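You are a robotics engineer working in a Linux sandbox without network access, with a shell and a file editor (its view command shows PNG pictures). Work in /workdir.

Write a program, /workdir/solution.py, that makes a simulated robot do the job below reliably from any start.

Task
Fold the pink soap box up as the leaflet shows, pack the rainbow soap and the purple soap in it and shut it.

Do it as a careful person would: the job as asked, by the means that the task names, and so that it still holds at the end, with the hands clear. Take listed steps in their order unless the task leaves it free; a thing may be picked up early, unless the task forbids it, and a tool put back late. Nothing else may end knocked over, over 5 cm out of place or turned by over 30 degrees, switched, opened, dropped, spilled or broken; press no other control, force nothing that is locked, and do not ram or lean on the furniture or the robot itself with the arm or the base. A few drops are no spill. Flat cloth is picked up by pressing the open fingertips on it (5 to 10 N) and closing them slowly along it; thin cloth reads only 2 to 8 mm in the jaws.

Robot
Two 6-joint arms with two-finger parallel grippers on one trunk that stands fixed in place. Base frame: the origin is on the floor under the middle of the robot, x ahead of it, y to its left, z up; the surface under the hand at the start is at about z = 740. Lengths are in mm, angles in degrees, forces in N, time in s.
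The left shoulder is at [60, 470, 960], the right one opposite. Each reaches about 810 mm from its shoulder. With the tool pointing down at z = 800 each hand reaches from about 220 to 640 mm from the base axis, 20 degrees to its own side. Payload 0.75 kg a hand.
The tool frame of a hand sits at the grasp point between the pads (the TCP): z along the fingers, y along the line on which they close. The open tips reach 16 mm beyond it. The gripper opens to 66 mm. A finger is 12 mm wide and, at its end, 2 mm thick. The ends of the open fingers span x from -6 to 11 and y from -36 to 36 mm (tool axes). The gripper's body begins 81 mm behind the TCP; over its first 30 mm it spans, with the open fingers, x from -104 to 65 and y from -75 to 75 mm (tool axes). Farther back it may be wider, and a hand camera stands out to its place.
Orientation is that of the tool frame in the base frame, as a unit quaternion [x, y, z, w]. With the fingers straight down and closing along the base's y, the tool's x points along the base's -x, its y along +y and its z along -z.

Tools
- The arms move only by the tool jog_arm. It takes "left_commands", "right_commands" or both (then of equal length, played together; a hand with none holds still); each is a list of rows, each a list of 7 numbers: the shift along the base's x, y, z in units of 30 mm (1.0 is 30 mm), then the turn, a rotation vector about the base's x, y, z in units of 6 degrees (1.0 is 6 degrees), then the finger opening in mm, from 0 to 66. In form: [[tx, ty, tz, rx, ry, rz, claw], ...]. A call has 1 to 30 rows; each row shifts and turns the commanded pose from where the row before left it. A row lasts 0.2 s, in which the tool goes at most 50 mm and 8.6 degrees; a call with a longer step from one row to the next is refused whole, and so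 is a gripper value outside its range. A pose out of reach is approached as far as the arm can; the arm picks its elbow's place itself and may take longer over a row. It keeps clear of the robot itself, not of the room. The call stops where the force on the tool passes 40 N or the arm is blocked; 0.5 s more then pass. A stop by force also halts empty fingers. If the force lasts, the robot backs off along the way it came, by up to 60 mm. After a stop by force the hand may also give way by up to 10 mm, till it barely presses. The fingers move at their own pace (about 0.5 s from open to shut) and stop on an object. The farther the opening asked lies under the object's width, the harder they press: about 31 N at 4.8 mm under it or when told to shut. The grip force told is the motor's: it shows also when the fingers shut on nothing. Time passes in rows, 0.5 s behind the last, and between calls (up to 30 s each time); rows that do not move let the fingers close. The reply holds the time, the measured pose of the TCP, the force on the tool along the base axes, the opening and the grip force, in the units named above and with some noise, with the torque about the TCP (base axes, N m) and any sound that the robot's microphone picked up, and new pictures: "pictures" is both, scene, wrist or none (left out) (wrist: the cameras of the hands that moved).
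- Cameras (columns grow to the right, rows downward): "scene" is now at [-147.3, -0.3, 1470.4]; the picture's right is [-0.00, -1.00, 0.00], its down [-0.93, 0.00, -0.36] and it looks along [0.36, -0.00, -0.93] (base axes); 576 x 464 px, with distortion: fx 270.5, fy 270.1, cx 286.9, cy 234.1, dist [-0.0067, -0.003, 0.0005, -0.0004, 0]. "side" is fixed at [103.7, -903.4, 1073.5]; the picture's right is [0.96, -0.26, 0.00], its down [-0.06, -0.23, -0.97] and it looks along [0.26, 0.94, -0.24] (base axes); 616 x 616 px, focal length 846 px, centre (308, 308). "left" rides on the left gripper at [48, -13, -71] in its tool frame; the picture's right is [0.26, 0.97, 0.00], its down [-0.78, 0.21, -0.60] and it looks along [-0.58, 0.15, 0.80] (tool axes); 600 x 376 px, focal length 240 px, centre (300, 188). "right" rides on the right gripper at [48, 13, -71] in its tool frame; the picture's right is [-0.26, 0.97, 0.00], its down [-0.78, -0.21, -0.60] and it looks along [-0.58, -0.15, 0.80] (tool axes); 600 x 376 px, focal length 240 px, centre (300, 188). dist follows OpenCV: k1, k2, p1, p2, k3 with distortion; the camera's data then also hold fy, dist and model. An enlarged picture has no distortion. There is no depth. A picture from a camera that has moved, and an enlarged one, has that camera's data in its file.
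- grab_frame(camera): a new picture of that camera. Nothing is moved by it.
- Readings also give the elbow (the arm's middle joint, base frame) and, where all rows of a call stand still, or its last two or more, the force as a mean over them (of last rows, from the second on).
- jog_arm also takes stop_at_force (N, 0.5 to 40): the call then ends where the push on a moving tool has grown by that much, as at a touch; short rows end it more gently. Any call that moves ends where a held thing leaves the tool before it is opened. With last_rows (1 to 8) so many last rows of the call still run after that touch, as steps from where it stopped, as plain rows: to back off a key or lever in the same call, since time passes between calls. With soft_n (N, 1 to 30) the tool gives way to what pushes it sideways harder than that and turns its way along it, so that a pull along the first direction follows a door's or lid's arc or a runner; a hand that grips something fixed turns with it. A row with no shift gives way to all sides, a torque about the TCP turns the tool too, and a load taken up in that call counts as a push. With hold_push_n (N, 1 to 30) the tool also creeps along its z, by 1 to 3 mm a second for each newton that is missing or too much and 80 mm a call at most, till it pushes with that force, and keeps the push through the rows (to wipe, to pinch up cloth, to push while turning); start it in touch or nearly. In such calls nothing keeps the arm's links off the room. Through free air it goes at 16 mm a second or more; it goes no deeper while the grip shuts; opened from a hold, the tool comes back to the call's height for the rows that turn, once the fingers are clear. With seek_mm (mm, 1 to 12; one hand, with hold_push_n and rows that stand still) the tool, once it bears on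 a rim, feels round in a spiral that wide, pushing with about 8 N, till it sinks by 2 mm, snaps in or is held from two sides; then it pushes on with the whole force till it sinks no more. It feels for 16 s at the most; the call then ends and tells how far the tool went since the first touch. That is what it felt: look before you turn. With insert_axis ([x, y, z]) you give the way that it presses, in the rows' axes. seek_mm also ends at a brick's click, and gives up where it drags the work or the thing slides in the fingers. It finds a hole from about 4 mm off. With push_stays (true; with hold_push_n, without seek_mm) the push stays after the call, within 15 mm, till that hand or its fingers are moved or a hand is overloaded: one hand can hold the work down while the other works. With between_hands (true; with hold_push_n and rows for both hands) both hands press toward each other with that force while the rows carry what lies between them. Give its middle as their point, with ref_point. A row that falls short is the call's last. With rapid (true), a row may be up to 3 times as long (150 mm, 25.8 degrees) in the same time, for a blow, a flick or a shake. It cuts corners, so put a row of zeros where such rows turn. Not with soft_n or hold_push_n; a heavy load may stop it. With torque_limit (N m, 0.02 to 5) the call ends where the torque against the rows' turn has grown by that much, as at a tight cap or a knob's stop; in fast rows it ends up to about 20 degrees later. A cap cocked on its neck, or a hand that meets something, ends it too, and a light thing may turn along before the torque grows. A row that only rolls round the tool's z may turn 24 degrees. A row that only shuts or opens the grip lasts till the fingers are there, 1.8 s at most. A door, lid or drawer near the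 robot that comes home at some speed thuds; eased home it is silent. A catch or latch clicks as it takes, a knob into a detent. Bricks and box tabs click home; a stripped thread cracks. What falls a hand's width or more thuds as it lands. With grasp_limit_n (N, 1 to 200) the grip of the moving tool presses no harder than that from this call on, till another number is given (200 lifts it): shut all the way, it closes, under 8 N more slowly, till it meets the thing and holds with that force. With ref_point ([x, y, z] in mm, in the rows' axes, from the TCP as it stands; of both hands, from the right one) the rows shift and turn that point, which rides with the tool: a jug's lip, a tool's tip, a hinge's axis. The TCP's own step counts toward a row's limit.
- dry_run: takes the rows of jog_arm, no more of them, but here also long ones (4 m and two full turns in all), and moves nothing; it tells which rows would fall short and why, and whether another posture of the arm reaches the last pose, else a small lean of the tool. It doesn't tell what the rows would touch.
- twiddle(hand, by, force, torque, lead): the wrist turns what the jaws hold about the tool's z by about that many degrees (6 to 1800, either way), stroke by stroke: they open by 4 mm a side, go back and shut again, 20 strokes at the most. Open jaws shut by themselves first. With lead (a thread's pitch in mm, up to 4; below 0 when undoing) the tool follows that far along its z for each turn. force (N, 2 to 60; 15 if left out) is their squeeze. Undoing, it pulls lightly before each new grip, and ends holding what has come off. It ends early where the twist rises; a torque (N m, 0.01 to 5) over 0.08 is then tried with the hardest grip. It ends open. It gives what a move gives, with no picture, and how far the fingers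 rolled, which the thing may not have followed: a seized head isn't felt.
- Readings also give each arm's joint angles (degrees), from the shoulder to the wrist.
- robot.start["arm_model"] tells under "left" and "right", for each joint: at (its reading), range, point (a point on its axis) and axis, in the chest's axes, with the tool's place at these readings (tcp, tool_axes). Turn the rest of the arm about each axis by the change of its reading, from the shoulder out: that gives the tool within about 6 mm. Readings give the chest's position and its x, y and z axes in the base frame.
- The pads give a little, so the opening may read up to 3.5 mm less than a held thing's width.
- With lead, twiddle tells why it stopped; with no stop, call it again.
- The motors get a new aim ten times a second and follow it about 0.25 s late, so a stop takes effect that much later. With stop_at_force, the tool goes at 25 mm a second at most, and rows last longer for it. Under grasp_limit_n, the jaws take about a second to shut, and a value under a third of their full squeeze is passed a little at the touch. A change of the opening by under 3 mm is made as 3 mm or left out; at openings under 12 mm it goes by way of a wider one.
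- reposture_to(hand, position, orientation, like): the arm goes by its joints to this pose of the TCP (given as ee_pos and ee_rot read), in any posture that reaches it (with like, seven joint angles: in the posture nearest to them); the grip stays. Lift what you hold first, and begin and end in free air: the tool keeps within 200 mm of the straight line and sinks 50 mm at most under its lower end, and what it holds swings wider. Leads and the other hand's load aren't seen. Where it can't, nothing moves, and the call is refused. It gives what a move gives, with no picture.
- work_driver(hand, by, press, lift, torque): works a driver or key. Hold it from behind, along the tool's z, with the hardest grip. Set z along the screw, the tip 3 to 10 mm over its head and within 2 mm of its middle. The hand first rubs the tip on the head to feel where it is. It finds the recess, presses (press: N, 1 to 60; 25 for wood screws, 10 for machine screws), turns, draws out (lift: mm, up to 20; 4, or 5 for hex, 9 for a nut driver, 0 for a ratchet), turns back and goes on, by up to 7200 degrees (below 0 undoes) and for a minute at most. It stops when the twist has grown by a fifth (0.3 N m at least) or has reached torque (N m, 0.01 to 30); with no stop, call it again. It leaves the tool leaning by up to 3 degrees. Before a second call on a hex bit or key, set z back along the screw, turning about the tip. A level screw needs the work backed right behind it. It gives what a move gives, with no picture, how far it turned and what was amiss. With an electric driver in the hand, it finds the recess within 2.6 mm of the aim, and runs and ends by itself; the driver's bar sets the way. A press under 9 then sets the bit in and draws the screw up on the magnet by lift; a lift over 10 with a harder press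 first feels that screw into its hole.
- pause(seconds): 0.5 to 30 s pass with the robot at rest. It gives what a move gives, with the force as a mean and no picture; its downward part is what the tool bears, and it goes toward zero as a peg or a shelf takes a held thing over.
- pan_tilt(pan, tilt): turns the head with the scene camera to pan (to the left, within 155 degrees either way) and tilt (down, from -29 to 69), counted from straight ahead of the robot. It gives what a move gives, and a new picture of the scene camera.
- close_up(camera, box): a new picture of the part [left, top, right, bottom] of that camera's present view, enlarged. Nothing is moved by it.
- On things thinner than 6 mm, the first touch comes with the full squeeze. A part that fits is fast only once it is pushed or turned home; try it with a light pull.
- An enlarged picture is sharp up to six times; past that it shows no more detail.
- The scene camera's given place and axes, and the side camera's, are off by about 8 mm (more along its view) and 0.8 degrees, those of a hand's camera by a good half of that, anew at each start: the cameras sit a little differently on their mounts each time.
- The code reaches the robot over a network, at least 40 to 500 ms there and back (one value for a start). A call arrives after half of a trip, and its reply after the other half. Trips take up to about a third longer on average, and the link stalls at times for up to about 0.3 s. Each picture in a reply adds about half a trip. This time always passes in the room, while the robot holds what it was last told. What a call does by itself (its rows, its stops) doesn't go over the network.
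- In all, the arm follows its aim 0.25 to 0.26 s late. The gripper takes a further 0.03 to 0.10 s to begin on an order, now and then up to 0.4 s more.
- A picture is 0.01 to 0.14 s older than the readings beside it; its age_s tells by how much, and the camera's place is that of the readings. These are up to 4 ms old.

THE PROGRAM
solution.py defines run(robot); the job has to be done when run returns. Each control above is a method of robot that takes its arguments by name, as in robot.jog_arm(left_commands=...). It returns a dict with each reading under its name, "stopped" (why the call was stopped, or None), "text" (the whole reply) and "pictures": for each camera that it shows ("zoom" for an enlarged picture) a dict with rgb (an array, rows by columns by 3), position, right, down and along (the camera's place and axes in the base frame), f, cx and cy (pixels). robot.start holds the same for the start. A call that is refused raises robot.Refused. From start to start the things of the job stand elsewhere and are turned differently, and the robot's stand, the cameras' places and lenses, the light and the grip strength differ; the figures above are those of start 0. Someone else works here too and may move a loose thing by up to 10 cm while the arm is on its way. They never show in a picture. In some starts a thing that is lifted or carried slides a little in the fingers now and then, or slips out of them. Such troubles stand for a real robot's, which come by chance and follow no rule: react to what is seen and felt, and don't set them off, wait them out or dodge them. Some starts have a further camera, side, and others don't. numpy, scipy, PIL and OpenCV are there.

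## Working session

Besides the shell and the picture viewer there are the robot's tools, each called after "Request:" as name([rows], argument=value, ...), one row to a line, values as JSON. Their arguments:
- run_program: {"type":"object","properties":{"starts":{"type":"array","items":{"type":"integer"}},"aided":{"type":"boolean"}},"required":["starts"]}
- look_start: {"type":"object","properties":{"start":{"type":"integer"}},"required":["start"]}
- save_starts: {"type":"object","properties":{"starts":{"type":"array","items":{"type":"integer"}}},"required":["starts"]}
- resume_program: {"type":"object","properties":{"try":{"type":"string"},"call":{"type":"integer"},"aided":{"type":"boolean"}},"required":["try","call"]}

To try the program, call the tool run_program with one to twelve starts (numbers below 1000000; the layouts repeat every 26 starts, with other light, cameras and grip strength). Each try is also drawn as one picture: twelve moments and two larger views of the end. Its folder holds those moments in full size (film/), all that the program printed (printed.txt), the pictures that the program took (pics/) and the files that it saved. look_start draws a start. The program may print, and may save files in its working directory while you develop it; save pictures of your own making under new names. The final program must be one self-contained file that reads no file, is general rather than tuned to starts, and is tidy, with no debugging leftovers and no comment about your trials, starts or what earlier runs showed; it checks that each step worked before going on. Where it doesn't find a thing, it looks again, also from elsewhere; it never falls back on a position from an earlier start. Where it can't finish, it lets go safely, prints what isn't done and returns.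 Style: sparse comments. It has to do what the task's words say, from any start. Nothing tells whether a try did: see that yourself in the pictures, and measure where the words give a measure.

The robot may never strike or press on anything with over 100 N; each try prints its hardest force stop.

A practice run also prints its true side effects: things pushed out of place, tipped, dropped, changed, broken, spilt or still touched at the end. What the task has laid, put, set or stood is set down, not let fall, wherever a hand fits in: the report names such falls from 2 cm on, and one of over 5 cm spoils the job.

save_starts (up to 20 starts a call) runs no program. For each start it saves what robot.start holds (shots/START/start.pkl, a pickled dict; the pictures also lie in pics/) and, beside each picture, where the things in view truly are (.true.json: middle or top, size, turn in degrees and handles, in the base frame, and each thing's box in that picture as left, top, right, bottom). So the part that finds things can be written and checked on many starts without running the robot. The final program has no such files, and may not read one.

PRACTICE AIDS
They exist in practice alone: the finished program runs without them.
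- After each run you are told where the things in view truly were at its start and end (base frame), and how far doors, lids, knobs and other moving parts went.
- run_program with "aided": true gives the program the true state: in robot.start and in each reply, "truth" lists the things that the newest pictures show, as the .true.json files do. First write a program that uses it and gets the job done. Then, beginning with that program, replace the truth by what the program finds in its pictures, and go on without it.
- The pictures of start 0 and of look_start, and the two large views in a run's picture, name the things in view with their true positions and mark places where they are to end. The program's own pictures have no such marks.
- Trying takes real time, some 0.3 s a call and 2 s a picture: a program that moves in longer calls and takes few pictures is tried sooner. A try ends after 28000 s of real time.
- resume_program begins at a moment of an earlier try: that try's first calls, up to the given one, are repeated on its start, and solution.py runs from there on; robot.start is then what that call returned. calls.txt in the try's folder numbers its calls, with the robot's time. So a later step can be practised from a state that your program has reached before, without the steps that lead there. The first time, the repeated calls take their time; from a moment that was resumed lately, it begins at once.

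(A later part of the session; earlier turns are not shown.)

```bash
cd /workdir && cat src/a_core.py
```

```text
"""Folds the pink mailer box, packs both soaps and shuts the lid."""
import re
from contextlib import suppress
from functools import lru_cache
from itertools import permutations, product

import cv2
import numpy as np
from scipy import ndimage, sparse
from scipy.optimize import least_squares
from scipy.sparse.csgraph import dijkstra
from scipy.spatial import cKDTree
from scipy.spatial.transform import Rotation

TABLE = 740.0
UP = np.array([0.0, 0.0, 1.0])
NO_FORCE = np.zeros(3)
TIP = np.array([2.7, 0.0, 16.0])  # middle between the finger ends, tool frame


class Failed(Exception):
    pass


class Slipped(Failed):
    pass


def vec(*v):
    return np.array(v, float)


def unit(v):
    return np.asarray(v, float) / np.linalg.norm(v)


def cross(a, b):
    return vec(a[1] * b[2] - a[2] * b[1], a[2] * b[0] - a[0] * b[2], a[0] * b[1] - a[1] * b[0])


def exp3(w):
    return cv2.Rodrigues(np.asarray(w, float))[0]


def log3(R):
    v = vec(R[2, 1] - R[1, 2], R[0, 2] - R[2, 0], R[1, 0] - R[0, 1]) / 2
    s, c = np.linalg.norm(v), (np.trace(R) - 1) / 2
    if c < -0.99:
        return Rotation.from_matrix(R).as_rotvec()
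    return v if s < 1e-9 else v * np.arctan2(s, c) / s


def turn(axis, degrees):
    return exp3(unit(axis) * np.radians(degrees))


def wrap(degrees):
    return (degrees + 180) % 360 - 180


def sind(a):
    return np.sin(np.radians(a))


def cosd(a):
    return np.cos(np.radians(a))


class Pose:
    def __init__(self, p, R=np.eye(3)):
        self.p, self.R = np.array(p, float), R

    def __mul__(self, other):
        return Pose(self.p + self.R @ other.p, self.R @ other.R)

    def __call__(self, points):
        return np.asarray(points, float) @ self.R.T + self.p

    def inv(self):
        return Pose(-self.R.T @ self.p, self.R.T)

    def shifted(self, *d):
        return Pose(self.p + np.ravel(d), self.R)

    def to(self, other):
        return np.r_[other.p - self.p, log3(other.R @ self.R.T)]

    def step(self, d):
        return Pose(self.p + d[:3], exp3(d[3:]) @ self.R)

    def swung(self, point, axis, degrees):
        R = turn(axis, degrees)
        return Pose(point + R @ (self.p - point), R @ self.R)

    @property
    def yaw(self):
        return np.degrees(np.arctan2(self.R[1, 0], self.R[0, 0]))


ORIGIN = Pose((0, 0, 0))


def flat_pose(x, y, yaw):
    return Pose([x, y, TABLE], turn(UP, yaw))


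def aim(heading, lean, roll=0.0):
    """Tool axes for fingers that lean from straight down toward a heading.

    At roll 0 the jaws close crosswise to the heading, with the camera below the fingers.
    """
    return turn(UP, heading) @ turn((0, 1, 0), 180 - lean) @ turn(UP, roll)


def heading_of(direction):
    return np.degrees(np.arctan2(direction[1], direction[0]))


def placed(point, R, on_hand):
    return Pose(point - R @ np.array(on_hand, float), R)


@lru_cache
def hand_points(opening, spacing=12):
    """Points that fill the hand. Its parts are given by cross sections: x from, to, y from, to, way behind the ends."""
    parts = [[(-22, 22, -77, 77, 85), (-42, 28, -77, 77, 115)], [(30, 62, -26, 26, 84), (30, 62, -26, 26, 112)],
             [(-113, -105, -25, 25, 103), (-126, -40, -25, 25, 127), (-76, -40, -25, 25, 152)],
             [(-48, 30, -28, 28, 115), (-48, 30, -28, 28, 235)]]
    finger = vec((-5, 5, 0, 2, 0), (-30, 28, 4.5, 27, 57), (-24, 24, 4.5, 27, 85)) + vec(0, 0, 1, 1, 0) * opening / 2
    parts += [finger, finger * (1, 1, -1, -1, 1)]
    between = lambda a, b, length: np.linspace(a, b, int(abs(length) / spacing) + 2)
    return np.unique([(x, y, -depth) for part in parts for a, b in zip(part, part[1:])
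                      for x0, x1, y0, y1, depth in between(a, b, b[4] - a[4])
                      for x in between(x0, x1, x1 - x0) for y in between(y0, y1, y1 - y0)], axis=0)


def yawed(degrees):
    c, s = cosd(degrees), sind(degrees)
    return np.stack([c, -s, 0 * c, s, c, 0 * c, 0 * c, 0 * c, 0 * c + 1], -1).reshape(*np.shape(degrees), 3, 3)


class Arm:
    """Kinematics, calibration and friction feed-forward of one arm. Poses are those of the finger ends."""

    JOINTS = [0, 1, 3, 4, 5, 6]
    BAND = np.radians([0.2, 0.55, 0.45, 0.15, 0.18, 0.15])
    BAND_PER_NM = np.radians([0, 0.075, 0, 0, 0, 0])
    SAG_PER_NM = np.radians([0, 0.17, 0.085, 0, 0, 0])
    STIFFNESS = vec(140, 260, 230, 60, 60, 30)
    # joint zeros, link lag, link sag (degrees), camera shift (mm), camera turn (degrees)
    CAL_MEAN = np.r_[np.zeros(6), -0.05, -0.15, -0.15, -0.12, -0.05, -0.1, np.zeros(8)]
    CAL_SD = np.r_[1, 1, 1, 2.5, 2.5, 2.5, np.full(6, 0.05), 0.06, 0.15, np.full(3, 4.0), np.full(3, 0.35)]

    def __init__(self, start, name):
        model, chest = start["arm_model"][name], np.array(start["chest position"])
        self.name, self.sign = name, 1 if name == "left" else -1
        self.zero = np.radians(model["at"])[self.JOINTS]
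        self.limits = np.radians(model["range"])[self.JOINTS]
        self.points = np.array(model["point"])[self.JOINTS] + chest
        self.axes = np.array([unit(model["axis"][j]) for j in self.JOINTS])
        axes = Rotation.from_matrix(np.array(model["tool_axes"]).T).as_matrix()
        self.home = Pose(model["tcp"] + chest, axes)
        self.stretched = self.fk(np.zeros(6))
        self.rest = Pose((380, 470 * self.sign, 950), aim(0, 10))
        self.cal = self.CAL_MEAN.copy()
        self.side = np.zeros(6)
        self.read(start)
        self.claw = 66.0
        self.trim = np.zeros(18)  # offset of the command, friction band, local rest
        self.trim_cov = np.diag(np.radians([0] * 6 + [0.1, 0.2, 0.1] + [0.06] * 9) ** 2)
        self.give_in()
        self.guess_command()

    def read(self, reply):
        get = lambda key: np.array(reply[f"{self.name}_{key}"], float)
        tcp = Pose(get("ee_pos"), Rotation.from_quat(get("ee_rot")).as_matrix())
        self.q = self.ik(tcp, np.radians(get("joint angles"))[self.JOINTS])[0]
        self.force, self.width = get("ft_force"), float(get("gripper_width"))

    def give_in(self):
        self.goal, self.load, self.strain = self.q.copy(), NO_FORCE, np.zeros(6)

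    def guess_command(self, unplayed=None):
        """Takes the robot's commanded pose from the readings, or by going back over rows. The filter finds what is off."""
        if unplayed is None:
            self.sent, self.trim[:6] = self.fk(self.q - self.SAG_PER_NM * self.gravity(self.q))[0], 0
        for row in reversed(unplayed or []):
            self.sent = self.sent.step(-np.r_[np.multiply(row[:3], 30), np.radians(row[3:6]) * 6])
        self.trim_cov[:6] = self.trim_cov[:, :6] = 0
        self.trim_cov[:6, :6] = np.diag(np.r_[2, 2, 6, np.radians([0.7] * 3)] ** 2)

    def fk(self, q):
        R, t, axes, points = np.eye(3), np.zeros(3), [], []
        for axis, point, angle in zip(self.axes, self.points, q - self.zero):
            axes.append(R @ axis)
            points.append(R @ point + t)
            R = R @ exp3(axis * angle)
            t = points[-1] - R @ point
        return Pose(t, R) * self.home, np.array(axes), np.array(points)

    def jacobian(self, q, offset=np.zeros(3)):
        tcp, axes, points = self.fk(q)
        return tcp, np.r_[np.cross(axes, tcp(offset) - points).T, axes.T]

    def ik(self, tcp, q):
        weight = vec(1, 1, 1, 200, 200, 200)
        for _ in range(40):
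            now, J = self.jacobian(q)
            error, J = now.to(tcp) * weight, J * weight[:, None]
            if np.linalg.norm(error) < 0.02:
                break
            d = np.linalg.solve(J.T @ J + 4 * np.eye(6), J.T @ error)
            q = np.clip(q + d * min(1, 0.3 / np.abs(d).max()), *self.limits.T)
        return q, np.linalg.norm(error)

    def gravity(self, q):
        tcp, axes, p = self.fk(q)
        fore = 0.9 * (p[2] + p[4]) / 2 + 0.3 * p[5] + 0.7 * tcp((0, 0, -100))
        moments = fore + 0.8 * (p[1] + p[2]) / 2 - 2.7 * p[1], fore - 1.9 * p[2]
        return vec(0, *[-0.0098 * axes[j + 1] @ cross(m, UP) for j, m in enumerate(moments)], 0, 0, 0)

    def slack(self, gravity, side, cal):
        sag = vec(0, cal[12] * (gravity[1] - 7.5), cal[13] * (gravity[2] - 4), 0, 0, 0)
        return np.radians(cal[:6] + cal[6:12] * side + sag)

    def true_tcp(self, q, side, cal):
        return self.fk(q + self.slack(self.gravity(q), side, cal))[0]

    @property
    def pose(self):
        return self.true_tcp(self.q, self.side, self.cal) * Pose(TIP)

    @property
    def target(self):
        return self.true_tcp(self.goal, self.side, self.cal) * Pose(TIP)

    def mount(self, view):
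        return self.fk(self.q)[0].inv() * view.pose

    def camera(self, mount, q=None, side=None, cal=None):
        q, side, cal = (self.q, self.side, self.cal) if q is None else (q, side, cal)
        return self.true_tcp(q, side, cal) * mount.step(np.r_[cal[14:17], np.radians(cal[17:])])

    def trim_matrix(self, q, side):
        tcp, J = self.jacobian(q)
        weight = vec(1, 1, 1, 200, 200, 200)
        J = J * weight[:, None]
        inverse = np.linalg.solve(J.T @ J + 400 * np.eye(6), J.T) * weight
        return np.c_[inverse[:, :3], inverse[:, 3:] @ tcp.R, np.diag(side), np.eye(6)]

    def motor_aim(self, q, side, load):
        g = self.gravity(q)
        push = self.jacobian(q, TIP)[1][:3].T @ load / 1000 / self.STIFFNESS
        band = self.BAND + self.BAND_PER_NM * np.abs(g)
        return q + band * side - self.SAG_PER_NM * g + push + self.strain + self.trim_matrix(q, side) @ self.trim

    def learn(self, moved):
        """After a move through free air, what is left of the error trims the feed-forward."""
        drift = np.radians(0.1) * min(1.0, np.abs(moved).max() / 0.3 + 0.2)
        self.trim_cov[12:, 12:] += np.eye(6) * drift ** 2
        sliding = np.abs(self.side) > 0.99
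        if sliding.any():
            H = self.trim_matrix(self.goal, self.side)[sliding]
            gain = self.trim_cov @ H.T @ np.linalg.inv(H @ self.trim_cov @ H.T + np.eye(len(H)) * np.radians(0.07) ** 2)
            self.trim += gain @ np.clip((self.goal - self.q)[sliding], -0.03, 0.03)
            self.trim_cov -= gain @ H @ self.trim_cov

    def absorb(self, limit):
        """What the joints lag behind under a load is kept as a lead of the command, up to a force."""
        strain = self.strain + self.goal - self.q
        J = self.jacobian(self.q, TIP)[1][:3]
        force = np.linalg.solve(J @ (J / self.STIFFNESS).T / 1000, J @ strain)
        self.strain, self.goal = strain * min(1, limit / (np.linalg.norm(force) + 1e-6)), self.q.copy()
        return np.linalg.norm(force)

    def trace(self, poses, speed):
        """Link angles along straight lines through the poses."""
        now, path = self.target, []
        q = self.goal + self.slack(self.gravity(self.goal), self.side, self.cal)
        for pose in poses:
            d = now.to(pose)
            n = int(np.ceil(max(np.linalg.norm(d[:3]) / speed, np.linalg.norm(d[3:]) / min(0.1, speed / 90), 1e-3)))
            for k in range(1, n + 1):
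                q, miss = self.ik(now.step(d * k / n) * Pose(-TIP), q)
                if miss > 3:
                    raise Failed(f"the {self.name} hand can't reach {pose.p.round()}")
                path.append(q)
            now = pose
        return path

    def postures(self, p, R):
        """Joint angles (degrees) for many poses at once, and the weight's moment on the shoulder."""
        tcp, _, joints = self.stretched
        upper, fore = joints[2] - joints[1], np.linalg.norm(joints[4] - joints[2])
        hand = tcp(TIP) - joints[4]
        wrist = p - R @ hand - joints[1]
        azimuth, out = heading_of(wrist.T), np.hypot(wrist[:, 0], wrist[:, 1])
        span, length = np.linalg.norm(wrist, axis=1), np.linalg.norm(upper)
        corner = lambda a, b: np.degrees(np.arccos(np.clip((a * a + span * span - b * b) / (2 * a * span), -1, 1)))
        slope = np.degrees(np.arctan2(out, wrist[:, 2]))
        rise, dip = slope - corner(length, fore), slope + corner(fore, length)
        shoulder = rise - heading_of(upper[[2, 0]])
        M = yawed(-azimuth) @ R
        s, c = sind(dip)[:, None], cosd(dip)[:, None]
        x, y, z = c * M[:, 0] - s * M[:, 2], M[:, 1], s * M[:, 0] + c * M[:, 2]
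        q = np.c_[-azimuth, shoulder, dip - shoulder, -heading_of([x[:, 2], y[:, 2]]),
                  np.degrees(np.arccos(np.clip(z[:, 2], -1, 1))), -heading_of([-z[:, 0], z[:, 1]])]
        q[:, [0, 3, 5]] *= self.sign
        return q, 0.0098 * (0.85 * length * sind(rise) + 1.45 * out + 102 * M[:, 0, 2])

    def route(self, pose, detour):
        """Poses on the way that the joints would take, raised so that it doesn't sag, and shifted by a detour."""
        end, start = np.radians(self.postures(pose.p[None], pose.R[None])[0][0]), self.target
        way = [start.shifted(detour)]
        for k in np.linspace(0, 1, int(np.abs(end - self.goal).max() / 0.4) + 2)[1:-1]:
            at = self.fk(self.goal + k * (end - self.goal))[0] * Pose(TIP)
            at.p[2] = max(at.p[2], start.p[2] + k * (pose.p[2] - start.p[2]))
            way.append(at.shifted(detour))
        way.append(pose.shifted(detour))
        return way + [pose] if np.any(detour) else way[1:]

    def stay(self, count, claw=None, load=None):
        return self.rows([self.target] * count, claw=claw, load=load)

    def row(self, q):
        tcp = self.fk(q)[0]
        d, self.sent = self.sent.to(tcp), tcp
        n = int(max(np.linalg.norm(d[:3]) / 48, np.degrees(np.linalg.norm(d[3:])) / 8.4)) + 1
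        return [[*map(float, d[:3] / 30 / n), *map(float, np.degrees(d[3:]) / 6 / n), float(self.claw)]] * n

    def rows(self, poses, speed=10.0, claw=None, load=None):
        """Rows through the poses. Speed is in mm a row; load is the force to exert by the end."""
        rows, path = [], self.trace(poses, speed)
        link = self.goal + self.slack(self.gravity(self.goal), self.side, self.cal)
        load0, load1 = self.load, self.load if load is None else np.array(load, float)
        self.claw = self.claw if claw is None else claw
        relax = 0 if load is None else self.strain / len(path)
        for k, q in enumerate(path):
            side = np.clip(self.side + (q - link) / np.radians(0.05), -1, 1)
            # Joints that turn back are first taken across their dead band.
            if np.abs(side - self.side)[:3].max() > 1 and np.abs(q - link).max() < 0.04:
                here = link - self.slack(self.gravity(self.goal), side, self.cal)
                rows += self.row(self.motor_aim(here, side, self.load))
            self.side, link = side, q
            self.load, self.strain = load0 + (load1 - load0) * (k + 1) / len(path), self.strain - relax
            self.goal = q - self.slack(self.gravity(self.goal), side, self.cal)
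            rows += self.row(self.motor_aim(self.goal, side, self.load))
        return rows


class Rig:
    def __init__(self, robot):
        self.robot = robot
        self.left, self.right = Arm(robot.start, "left"), Arm(robot.start, "right")
        self.arms = self.left, self.right
        self.room = None
        self.grey = {}

    def other(self, arm):
        return self.right if arm is self.left else self.left

    @staticmethod
    def pad(rows):
        length = max(map(len, rows.values()))
        for arm, own in rows.items():
            own += [[0.0] * 6 + [float(arm.claw)]] * (length - len(own))
        return length

    def send(self, rows, **options):
        for k in range(0, self.pad(rows), 30):
            reply = self.robot.jog_arm(**{f"{arm.name}_commands": own[k:k + 30] for arm, own in rows.items()}, **options)
            for arm in self.arms:
                arm.read(reply)
            if reply["stopped"]:
                LOG("STOP", reply["stopped"][:90], "now the measured" in reply["stopped"])  #DEV
                self.after_stop(rows)
                raise (Slipped if "left the tool" in reply["stopped"] else Failed)(reply["stopped"])
            if "out of reach" in reply["text"]:
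                LOG("REACH", [l[:200] for l in reply["text"].split("\n") if "out of reach" in l])  #DEV
                played = k + int(re.search(r"out of reach.*?row (\d+)", reply["text"])[1]) - 1
                for arm, own in rows.items():
                    arm.guess_command(own[played:] if arm.load.any() else None)
                    arm.give_in()
                raise Failed("a pose was out of reach")
        return reply

    def after_stop(self, moved):
        """A stop sets the command of both arms to where they are. An arm that was only pressing presses again."""
        for arm in self.arms:
            arm.guess_command()
            if arm in moved:
                arm.give_in()
        for arm in self.arms:
            if arm.load.any():
                load, arm.load = arm.load, NO_FORCE
                self.send({arm: arm.stay(4, load=load)})

    def move(self, arm, *poses, speed=25.0, claw=None, load=None, free=False):
        """Free tells that nothing is touched, so that the move may trim the feed-forward."""
        before = arm.goal
        reply = self.send({arm: arm.rows(poses or [arm.target], speed, claw, load)})
        if free:
            lag = np.linalg.norm(arm.pose.p - arm.target.p)
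            if lag > 7: LOG("LAG", arm.name, arm.pose.p - arm.target.p)  #DEV
            if lag > 25:
                arm.give_in()
                arm.guess_command()
                raise Failed(f"the {arm.name} hand is held up")
            arm.learn(arm.goal - before)

    def travel(self, arm, pose, *then, claw=None, speed=35):
        """Goes through free air, by a detour where the short way comes too near the other hand or the room."""
        other = self.other(arm)
        tree, hand = cKDTree(other.pose(hand_points(round(other.width)))), hand_points(round(max(arm.width, claw or 0)), 30)
        options = []
        for x, y, z in ((0, 0, 0), (0, 0, 50), (0, 70, 30), (-50, 70, 80), (0, 150, 60), (-100, 120, 140)):
            with suppress(Failed):
                route = arm.route(pose, vec(x, y * arm.sign, z))
                points = np.array([arm.fk(q)[0](hand + TIP) for q in arm.trace(route, 35)])
                gaps = tree.query(points, distance_upper_bound=40)[0].min(1)
                if self.room:
                    gaps = np.minimum(gaps, self.room.clearance(points).min(1))
                options.append((gaps.min(), route))
                if gaps.min() >= min(30, gaps[0] - 2, gaps[-1] - 2):
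                    break
        gap, route = max(options, key=lambda option: option[0], default=(0, None))
        if len(options) > 1: LOG("detour", arm.name, [o[0] for o in options])  #DEV
        if route is None:
            raise Failed(f"the {arm.name} hand finds no way to {pose.p.round()}")
        self.move(arm, *route, *then, speed=speed, claw=claw, free=True)

    def park(self, arm):
        if np.linalg.norm(arm.target.p - arm.rest.p) > 30:
            self.travel(arm, arm.rest, speed=45)

    def move_together(self, arms, stations, speed, load=None):
        """The hands pass stations in step; each station has a pose for each hand."""
        rows = {arm: [] for arm in arms}
        for poses in stations:
            for arm, pose in zip(arms, poses):
                rows[arm] += arm.rows([pose], speed, 0, load)
            self.pad(rows)
        self.send(rows)

    def servo(self, arm, pose, limit=10, claw=None, tolerance=1.5, tries=3):
        """Goes to a pose against a load that isn't known. Gives the distance that is left."""
        for _ in range(tries):
            force = arm.absorb(limit)
            with suppress(Slipped):
                self.move(arm, pose, speed=5, claw=claw)
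            miss = np.linalg.norm(arm.pose.p - pose.p)
            self.servoed = force, _  #DEV
            if miss < tolerance:
                break
        return miss

    def urge(self, arm, direction, tolerance=2):
        """Pushes harder while the hand is short of its aim in a direction. Gives how short it stays."""
        short = lambda: (arm.target.p - arm.pose.p) @ direction
        for _ in range(3):
            if short() > tolerance and np.linalg.norm(arm.force) < 24:
                self.send({arm: arm.stay(3, load=arm.load + np.clip(short(), 2, 6) * direction)})
        return short()

    def press(self, arm, pose, force):
        self.send({arm: arm.rows([pose], 4) + arm.stay(3, load=-0.45 * force * UP)})
        self.bear_down(arm, force)

    def bear_down(self, arm, force):
        """Presses more or less till the force reads as asked."""
        for _ in range(3):
            missing = force - np.linalg.norm(arm.force)
            LOG("press", arm.name, arm.load, arm.force)  #DEV
            if abs(missing) < 3:
                break
            self.send({arm: arm.stay(2, load=(*arm.load[:2], np.clip(arm.load[2] - 0.65 * missing, -1.2 * force, -5)))})

    def grab(self, arm):
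        return View(self.robot.grab_frame(camera=arm.name)["pictures"][arm.name], self.grey.get(arm.name))

    def look(self, arm):
        """A picture from the hand's camera, placed by the calibrated arm."""
        view = self.grab(arm)
        view.pose = arm.camera(arm.mount(view))
        view.hide_fingers(arm.pose, arm.width)
        return view

    def overview(self):
        for arm in self.arms:
            self.park(arm)
        wide = View(self.robot.pan_tilt(pan=0, tilt=53)["pictures"]["scene"])
        uv = wide.project([(x, y, TABLE) for x in (215, 720) for y in (-430, 480)])
        picture = self.robot.close_up(camera="scene", box=np.r_[uv.min(0), uv.max(0)].tolist())["pictures"]["zoom"]
        table = [(x, y, TABLE) for x in range(260, 560, 10) for y in range(-300, 560, 10)]
        return View(picture, View(picture).grey_at(table))
```

```bash
cd /workdir && cat src/b_card.py src/c_vision.py
```

```text
# The blank in its own frame: x along the box, y toward the lid, origin under the middle of the floor.
CARD = 2.9
SOAP = vec(64, 50, 24)


def mirrored(*half):
    return list(half) + [(-x, y) for x, y in half[::-1]]


def traced(corners, spacing=4):
    return np.concatenate([np.linspace(a, b, int(np.linalg.norm(b - a) / spacing) + 2)[:-1]
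                           for a, b in zip(corners, np.roll(corners, -1, 0))])


class Panel:
    def __init__(self, parent, crease, outward, corners):
        self.parent, self.crease, self.out = parent, vec(*crease, CARD / 2), vec(*outward, 0)
        self.axis = cross(self.out, UP)
        self.corners = np.c_[corners, np.zeros(len(corners))]
        self.length = ((self.corners - self.crease) @ self.out).max()
        self.rim = traced(self.corners, 8)


def cut_blank():
    panels = {
        "floor": Panel(None, (0, 0), (0, 1), mirrored((86.5, 51.5), (86.5, -51.5))),
        "front wall": Panel("floor", (0, -51.5), (0, -1), mirrored((87, -51.5), (87, -88))),
        "wall top": Panel("front wall", (0, -88), (0, -1), mirrored((84, -88), (84, -94.5))),
        "inner wall": Panel("wall top", (0, -94.5), (0, -1), mirrored(
            (83.5, -94.5), (81.1, -127.8), (65.1, -127.8), (63.3, -130.4), (31.9, -130.4), (30.2, -127.8))),
        "back wall": Panel("floor", (0, 51.5), (0, 1), mirrored((86.5, 87.6), (86.5, 51.5))),
        "lid": Panel("back wall", (0, 87.6), (0, 1), mirrored((82.5, 180.5), (82.5, 87.6))),
        "lid flap": Panel("lid", (0, 180.5), (0, 1), mirrored((65.8, 208.1), (77.3, 180.5)))}
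    for hand, s in (("left", -1), ("right", 1)):
        panels[f"{hand} side"] = Panel("floor", (86.5 * s, 0), (s, 0), vec(s, 1) * [
            (86.5, 48.2), (122.7, 48.2), (122.7, -48.2), (86.5, -48.2)])
        panels[f"{hand} lid wing"] = Panel("lid", (82.3 * s, 140), (s, 0), vec(s, 1) * [
            (82.3, 173.5), (110.4, 163.1), (110.4, 124.6), (103.2, 110.4), (95.3, 100), (82.3, 93.6)])
        for end, t in (("front", -1), ("back", 1)):
            panels[f"{hand} {end} ear"] = Panel(f"{hand} side", (105 * s, 48.2 * t), (0, t), vec(s, t) * [
                (90.1, 48.2), (90.1, 92.6), (111, 92.6), (120.9, 73), (120.9, 48.2)])
    return panels


PANELS = cut_blank()


@lru_cache
def surfaces(name):
    """A panel's surfaces as outline, normal and kind."""
    corners = PANELS[name].corners
    joined = [panel for other, panel in PANELS.items() if panel.parent and name in (other, panel.parent)]
    found = [(corners, -UP, "pink"), (corners + CARD * UP, UP, "pink")]
    for a, b in zip(corners, np.roll(corners, -1, 0)):
        normal, strip = cross(unit(b - a), UP), np.array([a, b, b + CARD * UP, a + CARD * UP])
        bent = any(np.abs((strip - panel.crease) @ panel.out).max() < 1 for panel in joined)
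        found.append((strip, normal * np.sign(normal @ (a - corners.mean(0))), "pink" if bent else "cut"))
    if name == "floor":
        slot = np.c_[mirrored((18.2, -46), (18.2, -41.8)), np.full(4, CARD + 0.05)]
        found += [(slot + (x, 0, 0), UP, "slot") for x in (-47.5, 47.5)]
    return [(traced(outline), normal, kind) for outline, normal, kind in found]


def hangs_on(name, crease):
    return name is not None and (name == crease or hangs_on(PANELS[name].parent, crease))


def panel_frames(pose, angles):
    """For each panel, the pose that takes its place in the flat blank to where it is now."""
    frames = {"floor": pose}
    for name, panel in PANELS.items():
        if panel.parent:
            frames[name] = frames[panel.parent] * ORIGIN.swung(panel.crease, panel.axis, angles.get(name, 0))
    return frames


def card_points(angles):
    return np.concatenate([frame(PANELS[name].rim) for name, frame in panel_frames(ORIGIN, angles).items()])


class Crease:
    """Where to put one finger's end to fold a panel up from a flat one. Places are (outward, up) from the crease."""

    def __init__(self, box, name, roll, opening, along=0, lean=12, length=None):
        panel = PANELS[name]
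        self.out, self.lean, self.opening = box.R @ panel.out, lean, opening
        self.origin = box((panel.crease + along * np.abs(panel.axis)) * (1, 1, 0))
        self.length = length or panel.length
        self.R = aim(heading_of(-self.out), lean, roll)
        self.finger = vec(0, np.sign(self.R[:, 1] @ self.out) * opening / 2, 0)

    def vector(self, u, z):
        return u * self.out + z * UP

    def leaning(self, lean):
        return turn(cross(UP, self.out), lean - self.lean) @ self.R

    def pose(self, u, z, lean=None):
        return placed(self.origin + self.vector(u, z), self.R if lean is None else self.leaning(lean), self.finger)

    def straddle(self, outer, inner):
        """The hand's pose and opening that put its two finger ends at two places."""
        du, dz = np.subtract(outer, inner)
        middle = self.origin + self.vector(*np.add(outer, inner) / 2)
        return Pose(middle, self.leaning(heading_of((du, -dz)))), float(np.hypot(du, dz))

    def place(self, arm):
        d = arm.pose(self.finger) - self.origin
        return vec(d @ self.out, d[2])

    def touching(self, angle, z):
        """How far out the finger's end is, at height z, when the finger bears on the panel's outside."""
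        half, s, c = CARD / 2, sind(angle), cosd(angle)
        below_edge = half + self.length * s - half * c - z
        on_edge = self.length * c + half * s - below_edge * np.tan(np.radians(self.lean + 4.5))
        return max(on_edge, ((z - half) * c + half) / s)


FITS = []  #DEV
def sample(image, uv):
    uv = uv.astype(np.float32)
    return cv2.remap(image.astype(np.float32), uv[..., 0], uv[..., 1], cv2.INTER_LINEAR, borderValue=(np.nan,) * 4)


def chroma(rgb):
    r, g, b = np.moveaxis(np.log(rgb + 8), -1, 0)
    return r + b - 2 * g, r - b


class View:
    """A picture, white-balanced by the table's grey."""

    def __init__(self, picture, grey=None):
        self.rgb, self.f = picture["rgb"], picture["f"]
        self.centre = vec(picture["cx"], picture["cy"]) - 0.5
        axes = np.stack([picture["right"], picture["down"], picture["along"]], 1)
        self.pose = Pose(picture["position"], Rotation.from_matrix(axes).as_matrix())
        smooth = cv2.GaussianBlur(self.rgb * np.float32(1 if grey is None else 150 / grey), (0, 0), 0.7)
        self.light = smooth.mean(2)
        self.red = smooth[..., 0] + smooth[..., 2] - 2 * smooth[..., 1]
        self.magenta, self.warm = chroma(cv2.blur(smooth, (3, 3)))
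        least = np.interp(self.rgb[..., 0], (225, 250), (0.15, 0.06))  # overexposed card is paler
        self.pink = (self.magenta > least) & (self.warm > 0.03) & (self.light > 35)
        self.card = np.where(self.pink, 1.0, np.where(self.light < 70, 0.0, -1.0))

    def hide_fingers(self, hand, opening):
        """The fingers mirror the card's colour."""
        points = hand_points(round(opening), 999)
        points = points[(points[:, 2] > -90) & (points[:, 0] < 29) & (np.abs(points[:, 1]) < 70)]
        hulls = [cv2.convexHull(self.project(hand(points[points[:, 1] * s >= 0])).astype(np.float32)) for s in (1, -1)]
        hidden = (cv2.dilate(fill(self.light.shape, hulls), np.ones((9, 9))) > 0) & (self.light < 85)
        self.light[hidden] = self.pink[hidden] = self.card[hidden] = 0

    def hide_soap(self, top):
        corners = top(np.array(list(product((-0.55, 0.55), (-0.55, 0.55), (0, -1.1)))) * SOAP)
        hidden = fill(self.light.shape, [cv2.convexHull(self.project(corners).astype(np.float32))]) > 0
        self.light[hidden] = self.pink[hidden] = self.card[hidden] = 0

    def pixels(self, local):
        return self.centre + self.f * local[..., :2] / np.maximum(local[..., 2:], 1)

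    def project(self, points):
        return self.pixels(self.pose.inv()(points))

    def from_above(self, image, plane, x, y):
        """The picture as it falls on a grid in a plane."""
        return sample(image, self.project(plane(np.stack([*np.meshgrid(x, y, indexing="ij"), 0 * np.outer(x, y)], -1))))

    def grey_at(self, points):
        uv = self.project(points)[None]
        usable = sample(self.card, uv)[0] < -0.5
        return np.median(sample(self.rgb, uv)[0][usable], 0) if usable.any() else None


def finger_corners(view, light, mount):
    """The two end corners of each open finger, from a picture with a light ground behind them."""
    found = []
    for y in (-33, 33):
        uv = view.pixels(mount.inv()(TIP + [[5, y, 0], [-5, y, 0], [0, y, -16]]))
        u, v = uv[:2].mean(0).astype(int) - 50
        patch = cv2.resize(light[v:v + 100, u:u + 100], None, fx=4, fy=4, interpolation=cv2.INTER_CUBIC)
        dark, bright = np.percentile(patch, [5, 65])
        _, labels, stats, _ = cv2.connectedComponentsWithStats((patch < dark + 0.45 * (bright - dark)).astype(np.uint8))
        points = (np.argwhere(labels == 1 + stats[1:, 4].argmax())[:, ::-1] + 0.5) / 4 - 0.5 + (u, v)
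        along = unit(uv[0] - uv[1])
        out = vec(along[1], -along[0])
        out *= np.sign(out @ (uv[0] - uv[2]))
        for direction in (out + 0.9 * along, out - 0.3 * along):
            reach = points @ direction
            found.append(points[reach > reach.max() - 0.25].mean(0))
    return np.array(found)


def faces(view, frames):
    """The same frames, each raised to the face that the camera sees."""
    return {name: frame * Pose((0, 0, CARD * (frame.inv()(view.pose.p)[2] > CARD / 2))) for name, frame in frames.items()}


def fill(shape, polygons):
    mask = np.zeros(shape, np.uint8)
    for polygon in polygons:
        if len(polygon) > 2:
            cv2.fillPoly(mask, [np.round(polygon * 16).astype(np.int32)], 1, shift=4)
    return mask


def facing(view, box, angles):
    """The surfaces that are turned toward the camera, each with its panel and that panel's frame as the camera has it."""
    return [(index, frame, outline, normal, kind)
            for index, (name, frame) in enumerate(panel_frames(view.pose.inv() * box, angles).items())
            for outline, normal, kind in surfaces(name) if frame.R @ normal @ frame(outline[0]) < -1e-3]


def silhouette(view, box, angles):
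    """Where the picture would be pink."""
    nearest, pink = np.zeros(view.light.shape), np.zeros(view.light.shape, bool)
    for _, frame, outline, normal, kind in facing(view, box, angles):
        outline, normal = frame(outline), frame.R @ normal
        found = cv2.findNonZero(fill(pink.shape, [view.pixels(outline[outline[:, 2] > 15])]))
        if found is not None:
            u, v = found.reshape(-1, 2).T
            nearness = ((np.c_[u, v] - view.centre) @ normal[:2] / view.f + normal[2]) / (normal @ outline[0])
            front = nearness > nearest[v, u]
            nearest[v[front], u[front]], pink[v[front], u[front]] = nearness[front], kind == "pink"
    return pink


def explained(view, box, angles):
    return view.card[silhouette(view, box, angles)].sum()


def likeliest_angle(view, box, angles, name, candidates):
    """The crease's angle that best explains where the picture is pink. Ties go to the angle expected."""
    expected = angles.get(name, 0)
    return max(candidates, key=lambda a: explained(view, box, {**angles, name: a}) - 4 * abs(a - expected))


def outline_match(view, box, angles):
    """The share of the model's outline, where the robot doesn't hide it, that has card inside and none outside."""
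    around = lambda mask, size: cv2.dilate(mask.astype(np.uint8), np.ones((size, size))) > 0
    outside = around(~around(silhouette(view, box, angles), 5), 5)
    outline = around(outside, 3) & around(~outside, 3) & ~around(view.card == 0, 9)
    return (around(view.card > 0, 11) & around(view.card < 0, 11))[outline].sum() / (outline.sum() + 1)


def find_box(view, angles, last, turns, cell=3.0):
    """Rough pose of the box in an overview, by its outline; dark parts may hide it."""
    x, y, half = np.arange(0, 800, cell), np.arange(-600, 600, cell), int(250 / cell)
    top = np.pad(np.nan_to_num(view.from_above(view.card, flat_pose(0, 0, 0), x, y)), half)
    best, near = (0.0, None), last.p[:2]
    for yaw in last.yaw + np.arange(-turns, turns, 3):
        polygons = []
        for name, face in faces(view, panel_frames(flat_pose(*near, yaw), angles)).items():
            rays = face(PANELS[name].rim) - view.pose.p
            on_table = view.pose.p + rays * (TABLE - view.pose.p[2]) / rays[:, 2:]
            polygons.append((on_table[:, :2] - near)[:, ::-1] / cell + half)
        shape = fill((2 * half + 1,) * 2, polygons).astype(np.float32)
        match = cv2.matchTemplate(top, 2 * shape - cv2.dilate(shape, np.ones((9, 9))), cv2.TM_CCORR) / shape.sum()
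        i, j = np.unravel_index(match.argmax(), match.shape)
        if match[i, j] > best[0]:
            best = (match[i, j], flat_pose(x[i], y[j], yaw))
    LOG("find_box", best[0], best[1] and (*best[1].p[:2], best[1].yaw))  #DEV
    return best[1] if best[0] > 0.3 else None


def match_edges(view, box, angles, reach):
    """Searches across the model's outline for where the card ends.

    Gives for each point found its panel, its place in the flat blank, its pixel and the outline's normal there.
    """
    parts = []
    for index, frame, outline, _, kind in facing(view, box, angles):
        if kind != "cut":
            ahead = np.roll(outline, -1, 0)
            point = (outline + ahead) / 2
            parts.append(np.c_[np.full(len(point), index), point, frame(point)[:, 2],
                               view.pixels(frame(point)), view.pixels(frame(ahead))])
    panel, flat, depth, uv, ahead = np.split(np.concatenate(parts), [1, 4, 5, 7], 1)
    normal = (ahead - uv)[:, ::-1] * (-1, 1) / (np.linalg.norm(ahead - uv, axis=1, keepdims=True) + 1e-9)
    pink = silhouette(view, box, angles)
    across = lambda *steps: sample(pink, uv[:, None] + normal[:, None] * vec(*steps)[:, None])
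    normal *= np.where(across(2) > 0.5, -1, 1)
    clear = (np.abs(across(-4, -1, 1.5, 5) - (1, 1, 0, 0)).max(1) < 0.5) & (depth[:, 0] > 20)
    if not clear.any():
        return [], [], [], []
    panel, flat, uv, normal = panel[clear, 0].astype(int), flat[clear], uv[clear], normal[clear]
    steps = np.arange(-reach - 6, reach + 6.1, 0.5)
    line = uv[:, None] + normal[:, None] * steps[:, None]
    red, light, pink = (sample(image, line) for image in (view.red, view.light, view.pink))
    drop = red[:, 10:-14] - red[:, 14:-10] + 0.3 * np.maximum(light[:, 10:-14] - light[:, 14:-10], 0)
    clean = (pink[:, 6:-18] > 0.5) & (pink[:, 20:-4] < 0.5) & (light[:, 20:-4] > 0.45 * light[:, 6:-18])
    drop = np.where(clean & np.isfinite(drop), drop, 0)
    i, j = np.arange(len(uv)), drop.argmax(1).clip(1, drop.shape[1] - 2)
    before, peak, after = drop[i, j - 1], drop[i, j], drop[i, j + 1]
    shift = steps[12:-12][j] + 0.5 * np.clip((after - before) / (2 * (2 * peak - before - after) + 1e-6), -0.5, 0.5)
    return [column[peak > 8] for column in (panel, flat, uv + normal * shift[:, None], normal)]


def fit_box(view, guess, angles, spread, loose=(), reaches=(30, 20, 12, 8, 5, 3, 3)):
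    """Refines the pose and the bent creases. Gives both, the number of edge points that agree, and their information."""
    creases = [name for name in PANELS if angles.get(name) or name in loose]
    moved_by = np.array([[hangs_on(name, crease) for crease in creases] for name in PANELS])
    spread = np.r_[spread[:3], np.radians(np.r_[spread[3:], [12 if name in loose else 2 for name in creases]])]
    box, bends, to_camera = guess, np.zeros(len(creases)), view.pose.inv()
    bent = lambda: {name: angles.get(name, 0) + bend for name, bend in zip(creases, np.degrees(bends))}
    for reach in reaches:
        panel, flat, seen, normal = match_edges(view, box, bent(), reach)
        if len(panel) < 15:
            return guess, angles, 0, None
        for _ in range(3):
            frames = panel_frames(box, bent())
            R, p = np.array([f.R for f in frames.values()]), np.array([f.p for f in frames.values()])
            world = np.einsum("nij,nj->ni", R[panel], flat) + p[panel]
            local = to_camera(world)
            error = ((view.pixels(local) - seen) * normal).sum(1)
            slope = view.f / local[:, 2:] * np.c_[normal, -(normal * local[:, :2]).sum(1) / local[:, 2]] @ view.pose.R.T
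            swings = [np.cross(world - frames[name](PANELS[name].crease), slope) @ frames[name].R @ PANELS[name].axis
                      * moved_by[panel, k] for k, name in enumerate(creases)]
            J = np.column_stack([slope, np.cross(world - box.p, slope), *swings])
            weight = 1 / (1 + (error / max(0.6, reach / 5)) ** 2) / max(1, reach / 4) ** 2
            information = J.T @ (J * weight[:, None])
            step = -np.linalg.solve(information + np.diag(spread ** -2),
                                    J.T @ (weight * error) + np.r_[guess.to(box), bends] / spread ** 2)
            box, bends = box.step(step[:6]), bends + step[6:]
    return box, bent(), int((np.abs(error) < 1).sum()), information


def track_box(view, box, angles, loose):
    """Fits the box from near and from farther off. Gives pose and creases, or None if neither fit explains the picture."""
    for name in loose:
        angles = {**angles, name: likeliest_angle(view, box, angles, name, np.arange(0, angles[name] + 30, 5))}
    fits = []
    for spread, reaches, favour in ((vec(5, 5, 1.5, 0.4, 0.4, 1.5), (10, 7, 5, 3, 3), 1.25),
                                    (vec(15, 15, 1.5, 0.4, 0.4, 5), (30, 20, 12, 8, 5, 3, 3), 1)):
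        found, bent, count, _ = fit_box(view, box, angles, spread, loose, reaches)
        agreement = outline_match(view, found, bent)
        if count >= 15 and agreement > 0.75 and np.linalg.norm(found.p - box.p) < 30:
            fits.append((favour * agreement * count, found, bent))
        FITS.append((count, agreement))  #DEV
    return max(fits, key=lambda fit: fit[0])[1:] if fits else None


def soap_print(name, cell):
    """The colours of a soap's top."""
    x, y = np.meshgrid(*[np.arange(-int(size / cell), int(size / cell) + 1) * cell for size in SOAP[:2] / 2], indexing="ij")
    if name == "purple soap":
        rgb = np.where(np.abs(x)[..., None] < 15.5, (205, 200, 175), (135, 85, 175))
    else:
        colours = vec((105, 55, 150), (45, 80, 170), (60, 135, 70), (220, 190, 50), (220, 120, 40), (190, 50, 45), (210,) * 3)
        ring = np.digitize(np.hypot(x, y + 13.5), (8, 11.7, 15.4, 19.1, 22.8, 26.5))
        rgb = colours[np.where(y > -13.5, ring, 6)]
    return np.dstack(chroma(cv2.GaussianBlur(rgb.astype(np.float32), (0, 0), 1.2 / cell)))


def find_soap(view, name, near, span):
    """Pose of the middle of a soap's top, searched in the plane of a pose; None if it isn't there."""
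    colours = np.dstack([view.magenta, view.warm]) * (view.light > 45)[..., None]
    for cell, span, turns in ((2.5, span, range(0, 360, 10)), (0.8, 6, range(-8, 9))):
        template, results = soap_print(name, cell), []
        places = np.arange(-span, span + cell, cell)
        x, y = (places[0] + (np.arange(len(places) + size - 1) - size // 2) * cell for size in template.shape[:2])
        for angle in turns:
            plane = near * Pose((0, 0, 0), turn(UP, angle))
            seen = np.nan_to_num(view.from_above(colours, plane, x, y))
            shared, own = (cv2.matchTemplate(a, b, cv2.TM_CCORR) / (template ** 2).sum()
                           for a, b in ((seen, template), (seen ** 2, np.ones_like(template))))
            gain = np.clip(shared, 0.45, 1.2)  # glare pales the print
            misfit = (own - 2 * gain * shared) / gain ** 2 + 1
            i, j = np.unravel_index(misfit.argmin(), misfit.shape)
            results.append((misfit[i, j], plane * Pose((places[i], places[j], 0))))
        misfit, near = min(results, key=lambda result: result[0])
    LOG("soap", name, round(100 * misfit), near.p, near.yaw)  #DEV
    return near if misfit < 0.5 else None


class Room:
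    """Distances to the robot's platform, to low things like the board and to tall ones like the leaflet."""

    CELL, PLATFORM = 4.0, (172, 830)

    def __init__(self, view, box, angles, soaps, on_table):
        self.on_table = on_table
        x, y = np.arange(0, 800, self.CELL), np.arange(-700, 700, self.CELL)
        top = lambda image: np.nan_to_num(view.from_above(image, flat_pose(0, 0, 0), x, y))
        grown = lambda mask, by: ndimage.distance_transform_edt(~mask) * self.CELL < by
        shade = cv2.GaussianBlur(np.log(view.light + 8), (0, 0), 1)
        edges = top(np.hypot(*np.gradient(shade))) > 0.03
        low = (top(view.warm) > 0.2) & (top(view.magenta) < 0.05)
        card = grown(top(silhouette(view, box, angles)) > 0.5, 20)
        for soap in soaps:
            spot = np.hypot(x[:, None] - soap.p[0], y - soap.p[1]) < 46
            low, card = (low & ~spot, card | spot) if card[spot].mean() > 0.3 else (low | spot, card)
        low = ndimage.binary_opening(low, np.ones((5, 5)))
        robot = ndimage.binary_opening(top(view.light) < 70, np.ones((4, 4)))
        tall = edges & (x[:, None] > 330) & ~grown(low | robot, 32) & ~card
        patches, _ = ndimage.label(grown(tall, 20))
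        tall &= np.bincount(patches[tall], minlength=patches.max() + 1)[patches] > 40
        tall = ~grown(~grown(tall, 60), 60) | tall | (x[:, None] > 760)
        self.low, self.tall = (ndimage.distance_transform_edt(~mask) * self.CELL for mask in (low, tall))

    def overhang(self, points):
        """How far points may lie beyond the table's near edge, which the platform hides."""
        y = np.arange(-700, 700, 10)
        edge = (self.on_table[:, :1] + 0.27 * np.abs(self.on_table[:, 1:2] - y)).min(0) - 10
        return np.interp(points[..., 1], y, np.minimum(edge, 235)) - points[..., 0]

    def to_platform(self, points):
        return np.maximum(points[..., 0] - self.PLATFORM[0], points[..., 2] - self.PLATFORM[1])

    def clearance(self, points):
        x, y, z = np.moveaxis(points, -1, 0)
        height, column = z - TABLE, np.clip((y + 702) / self.CELL, 0, self.low.shape[1] - 1).astype(int)
        at = lambda table, x: table[np.clip(x / self.CELL + 0.5, 0, len(table) - 1).astype(int), column]
        platform = np.where(height > 12, self.to_platform(points), np.inf)
        leaning_back = at(self.tall, x - 0.4 * height)
        return np.minimum(np.minimum(np.maximum(at(self.low, x), height - 30), leaning_back), platform)
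```

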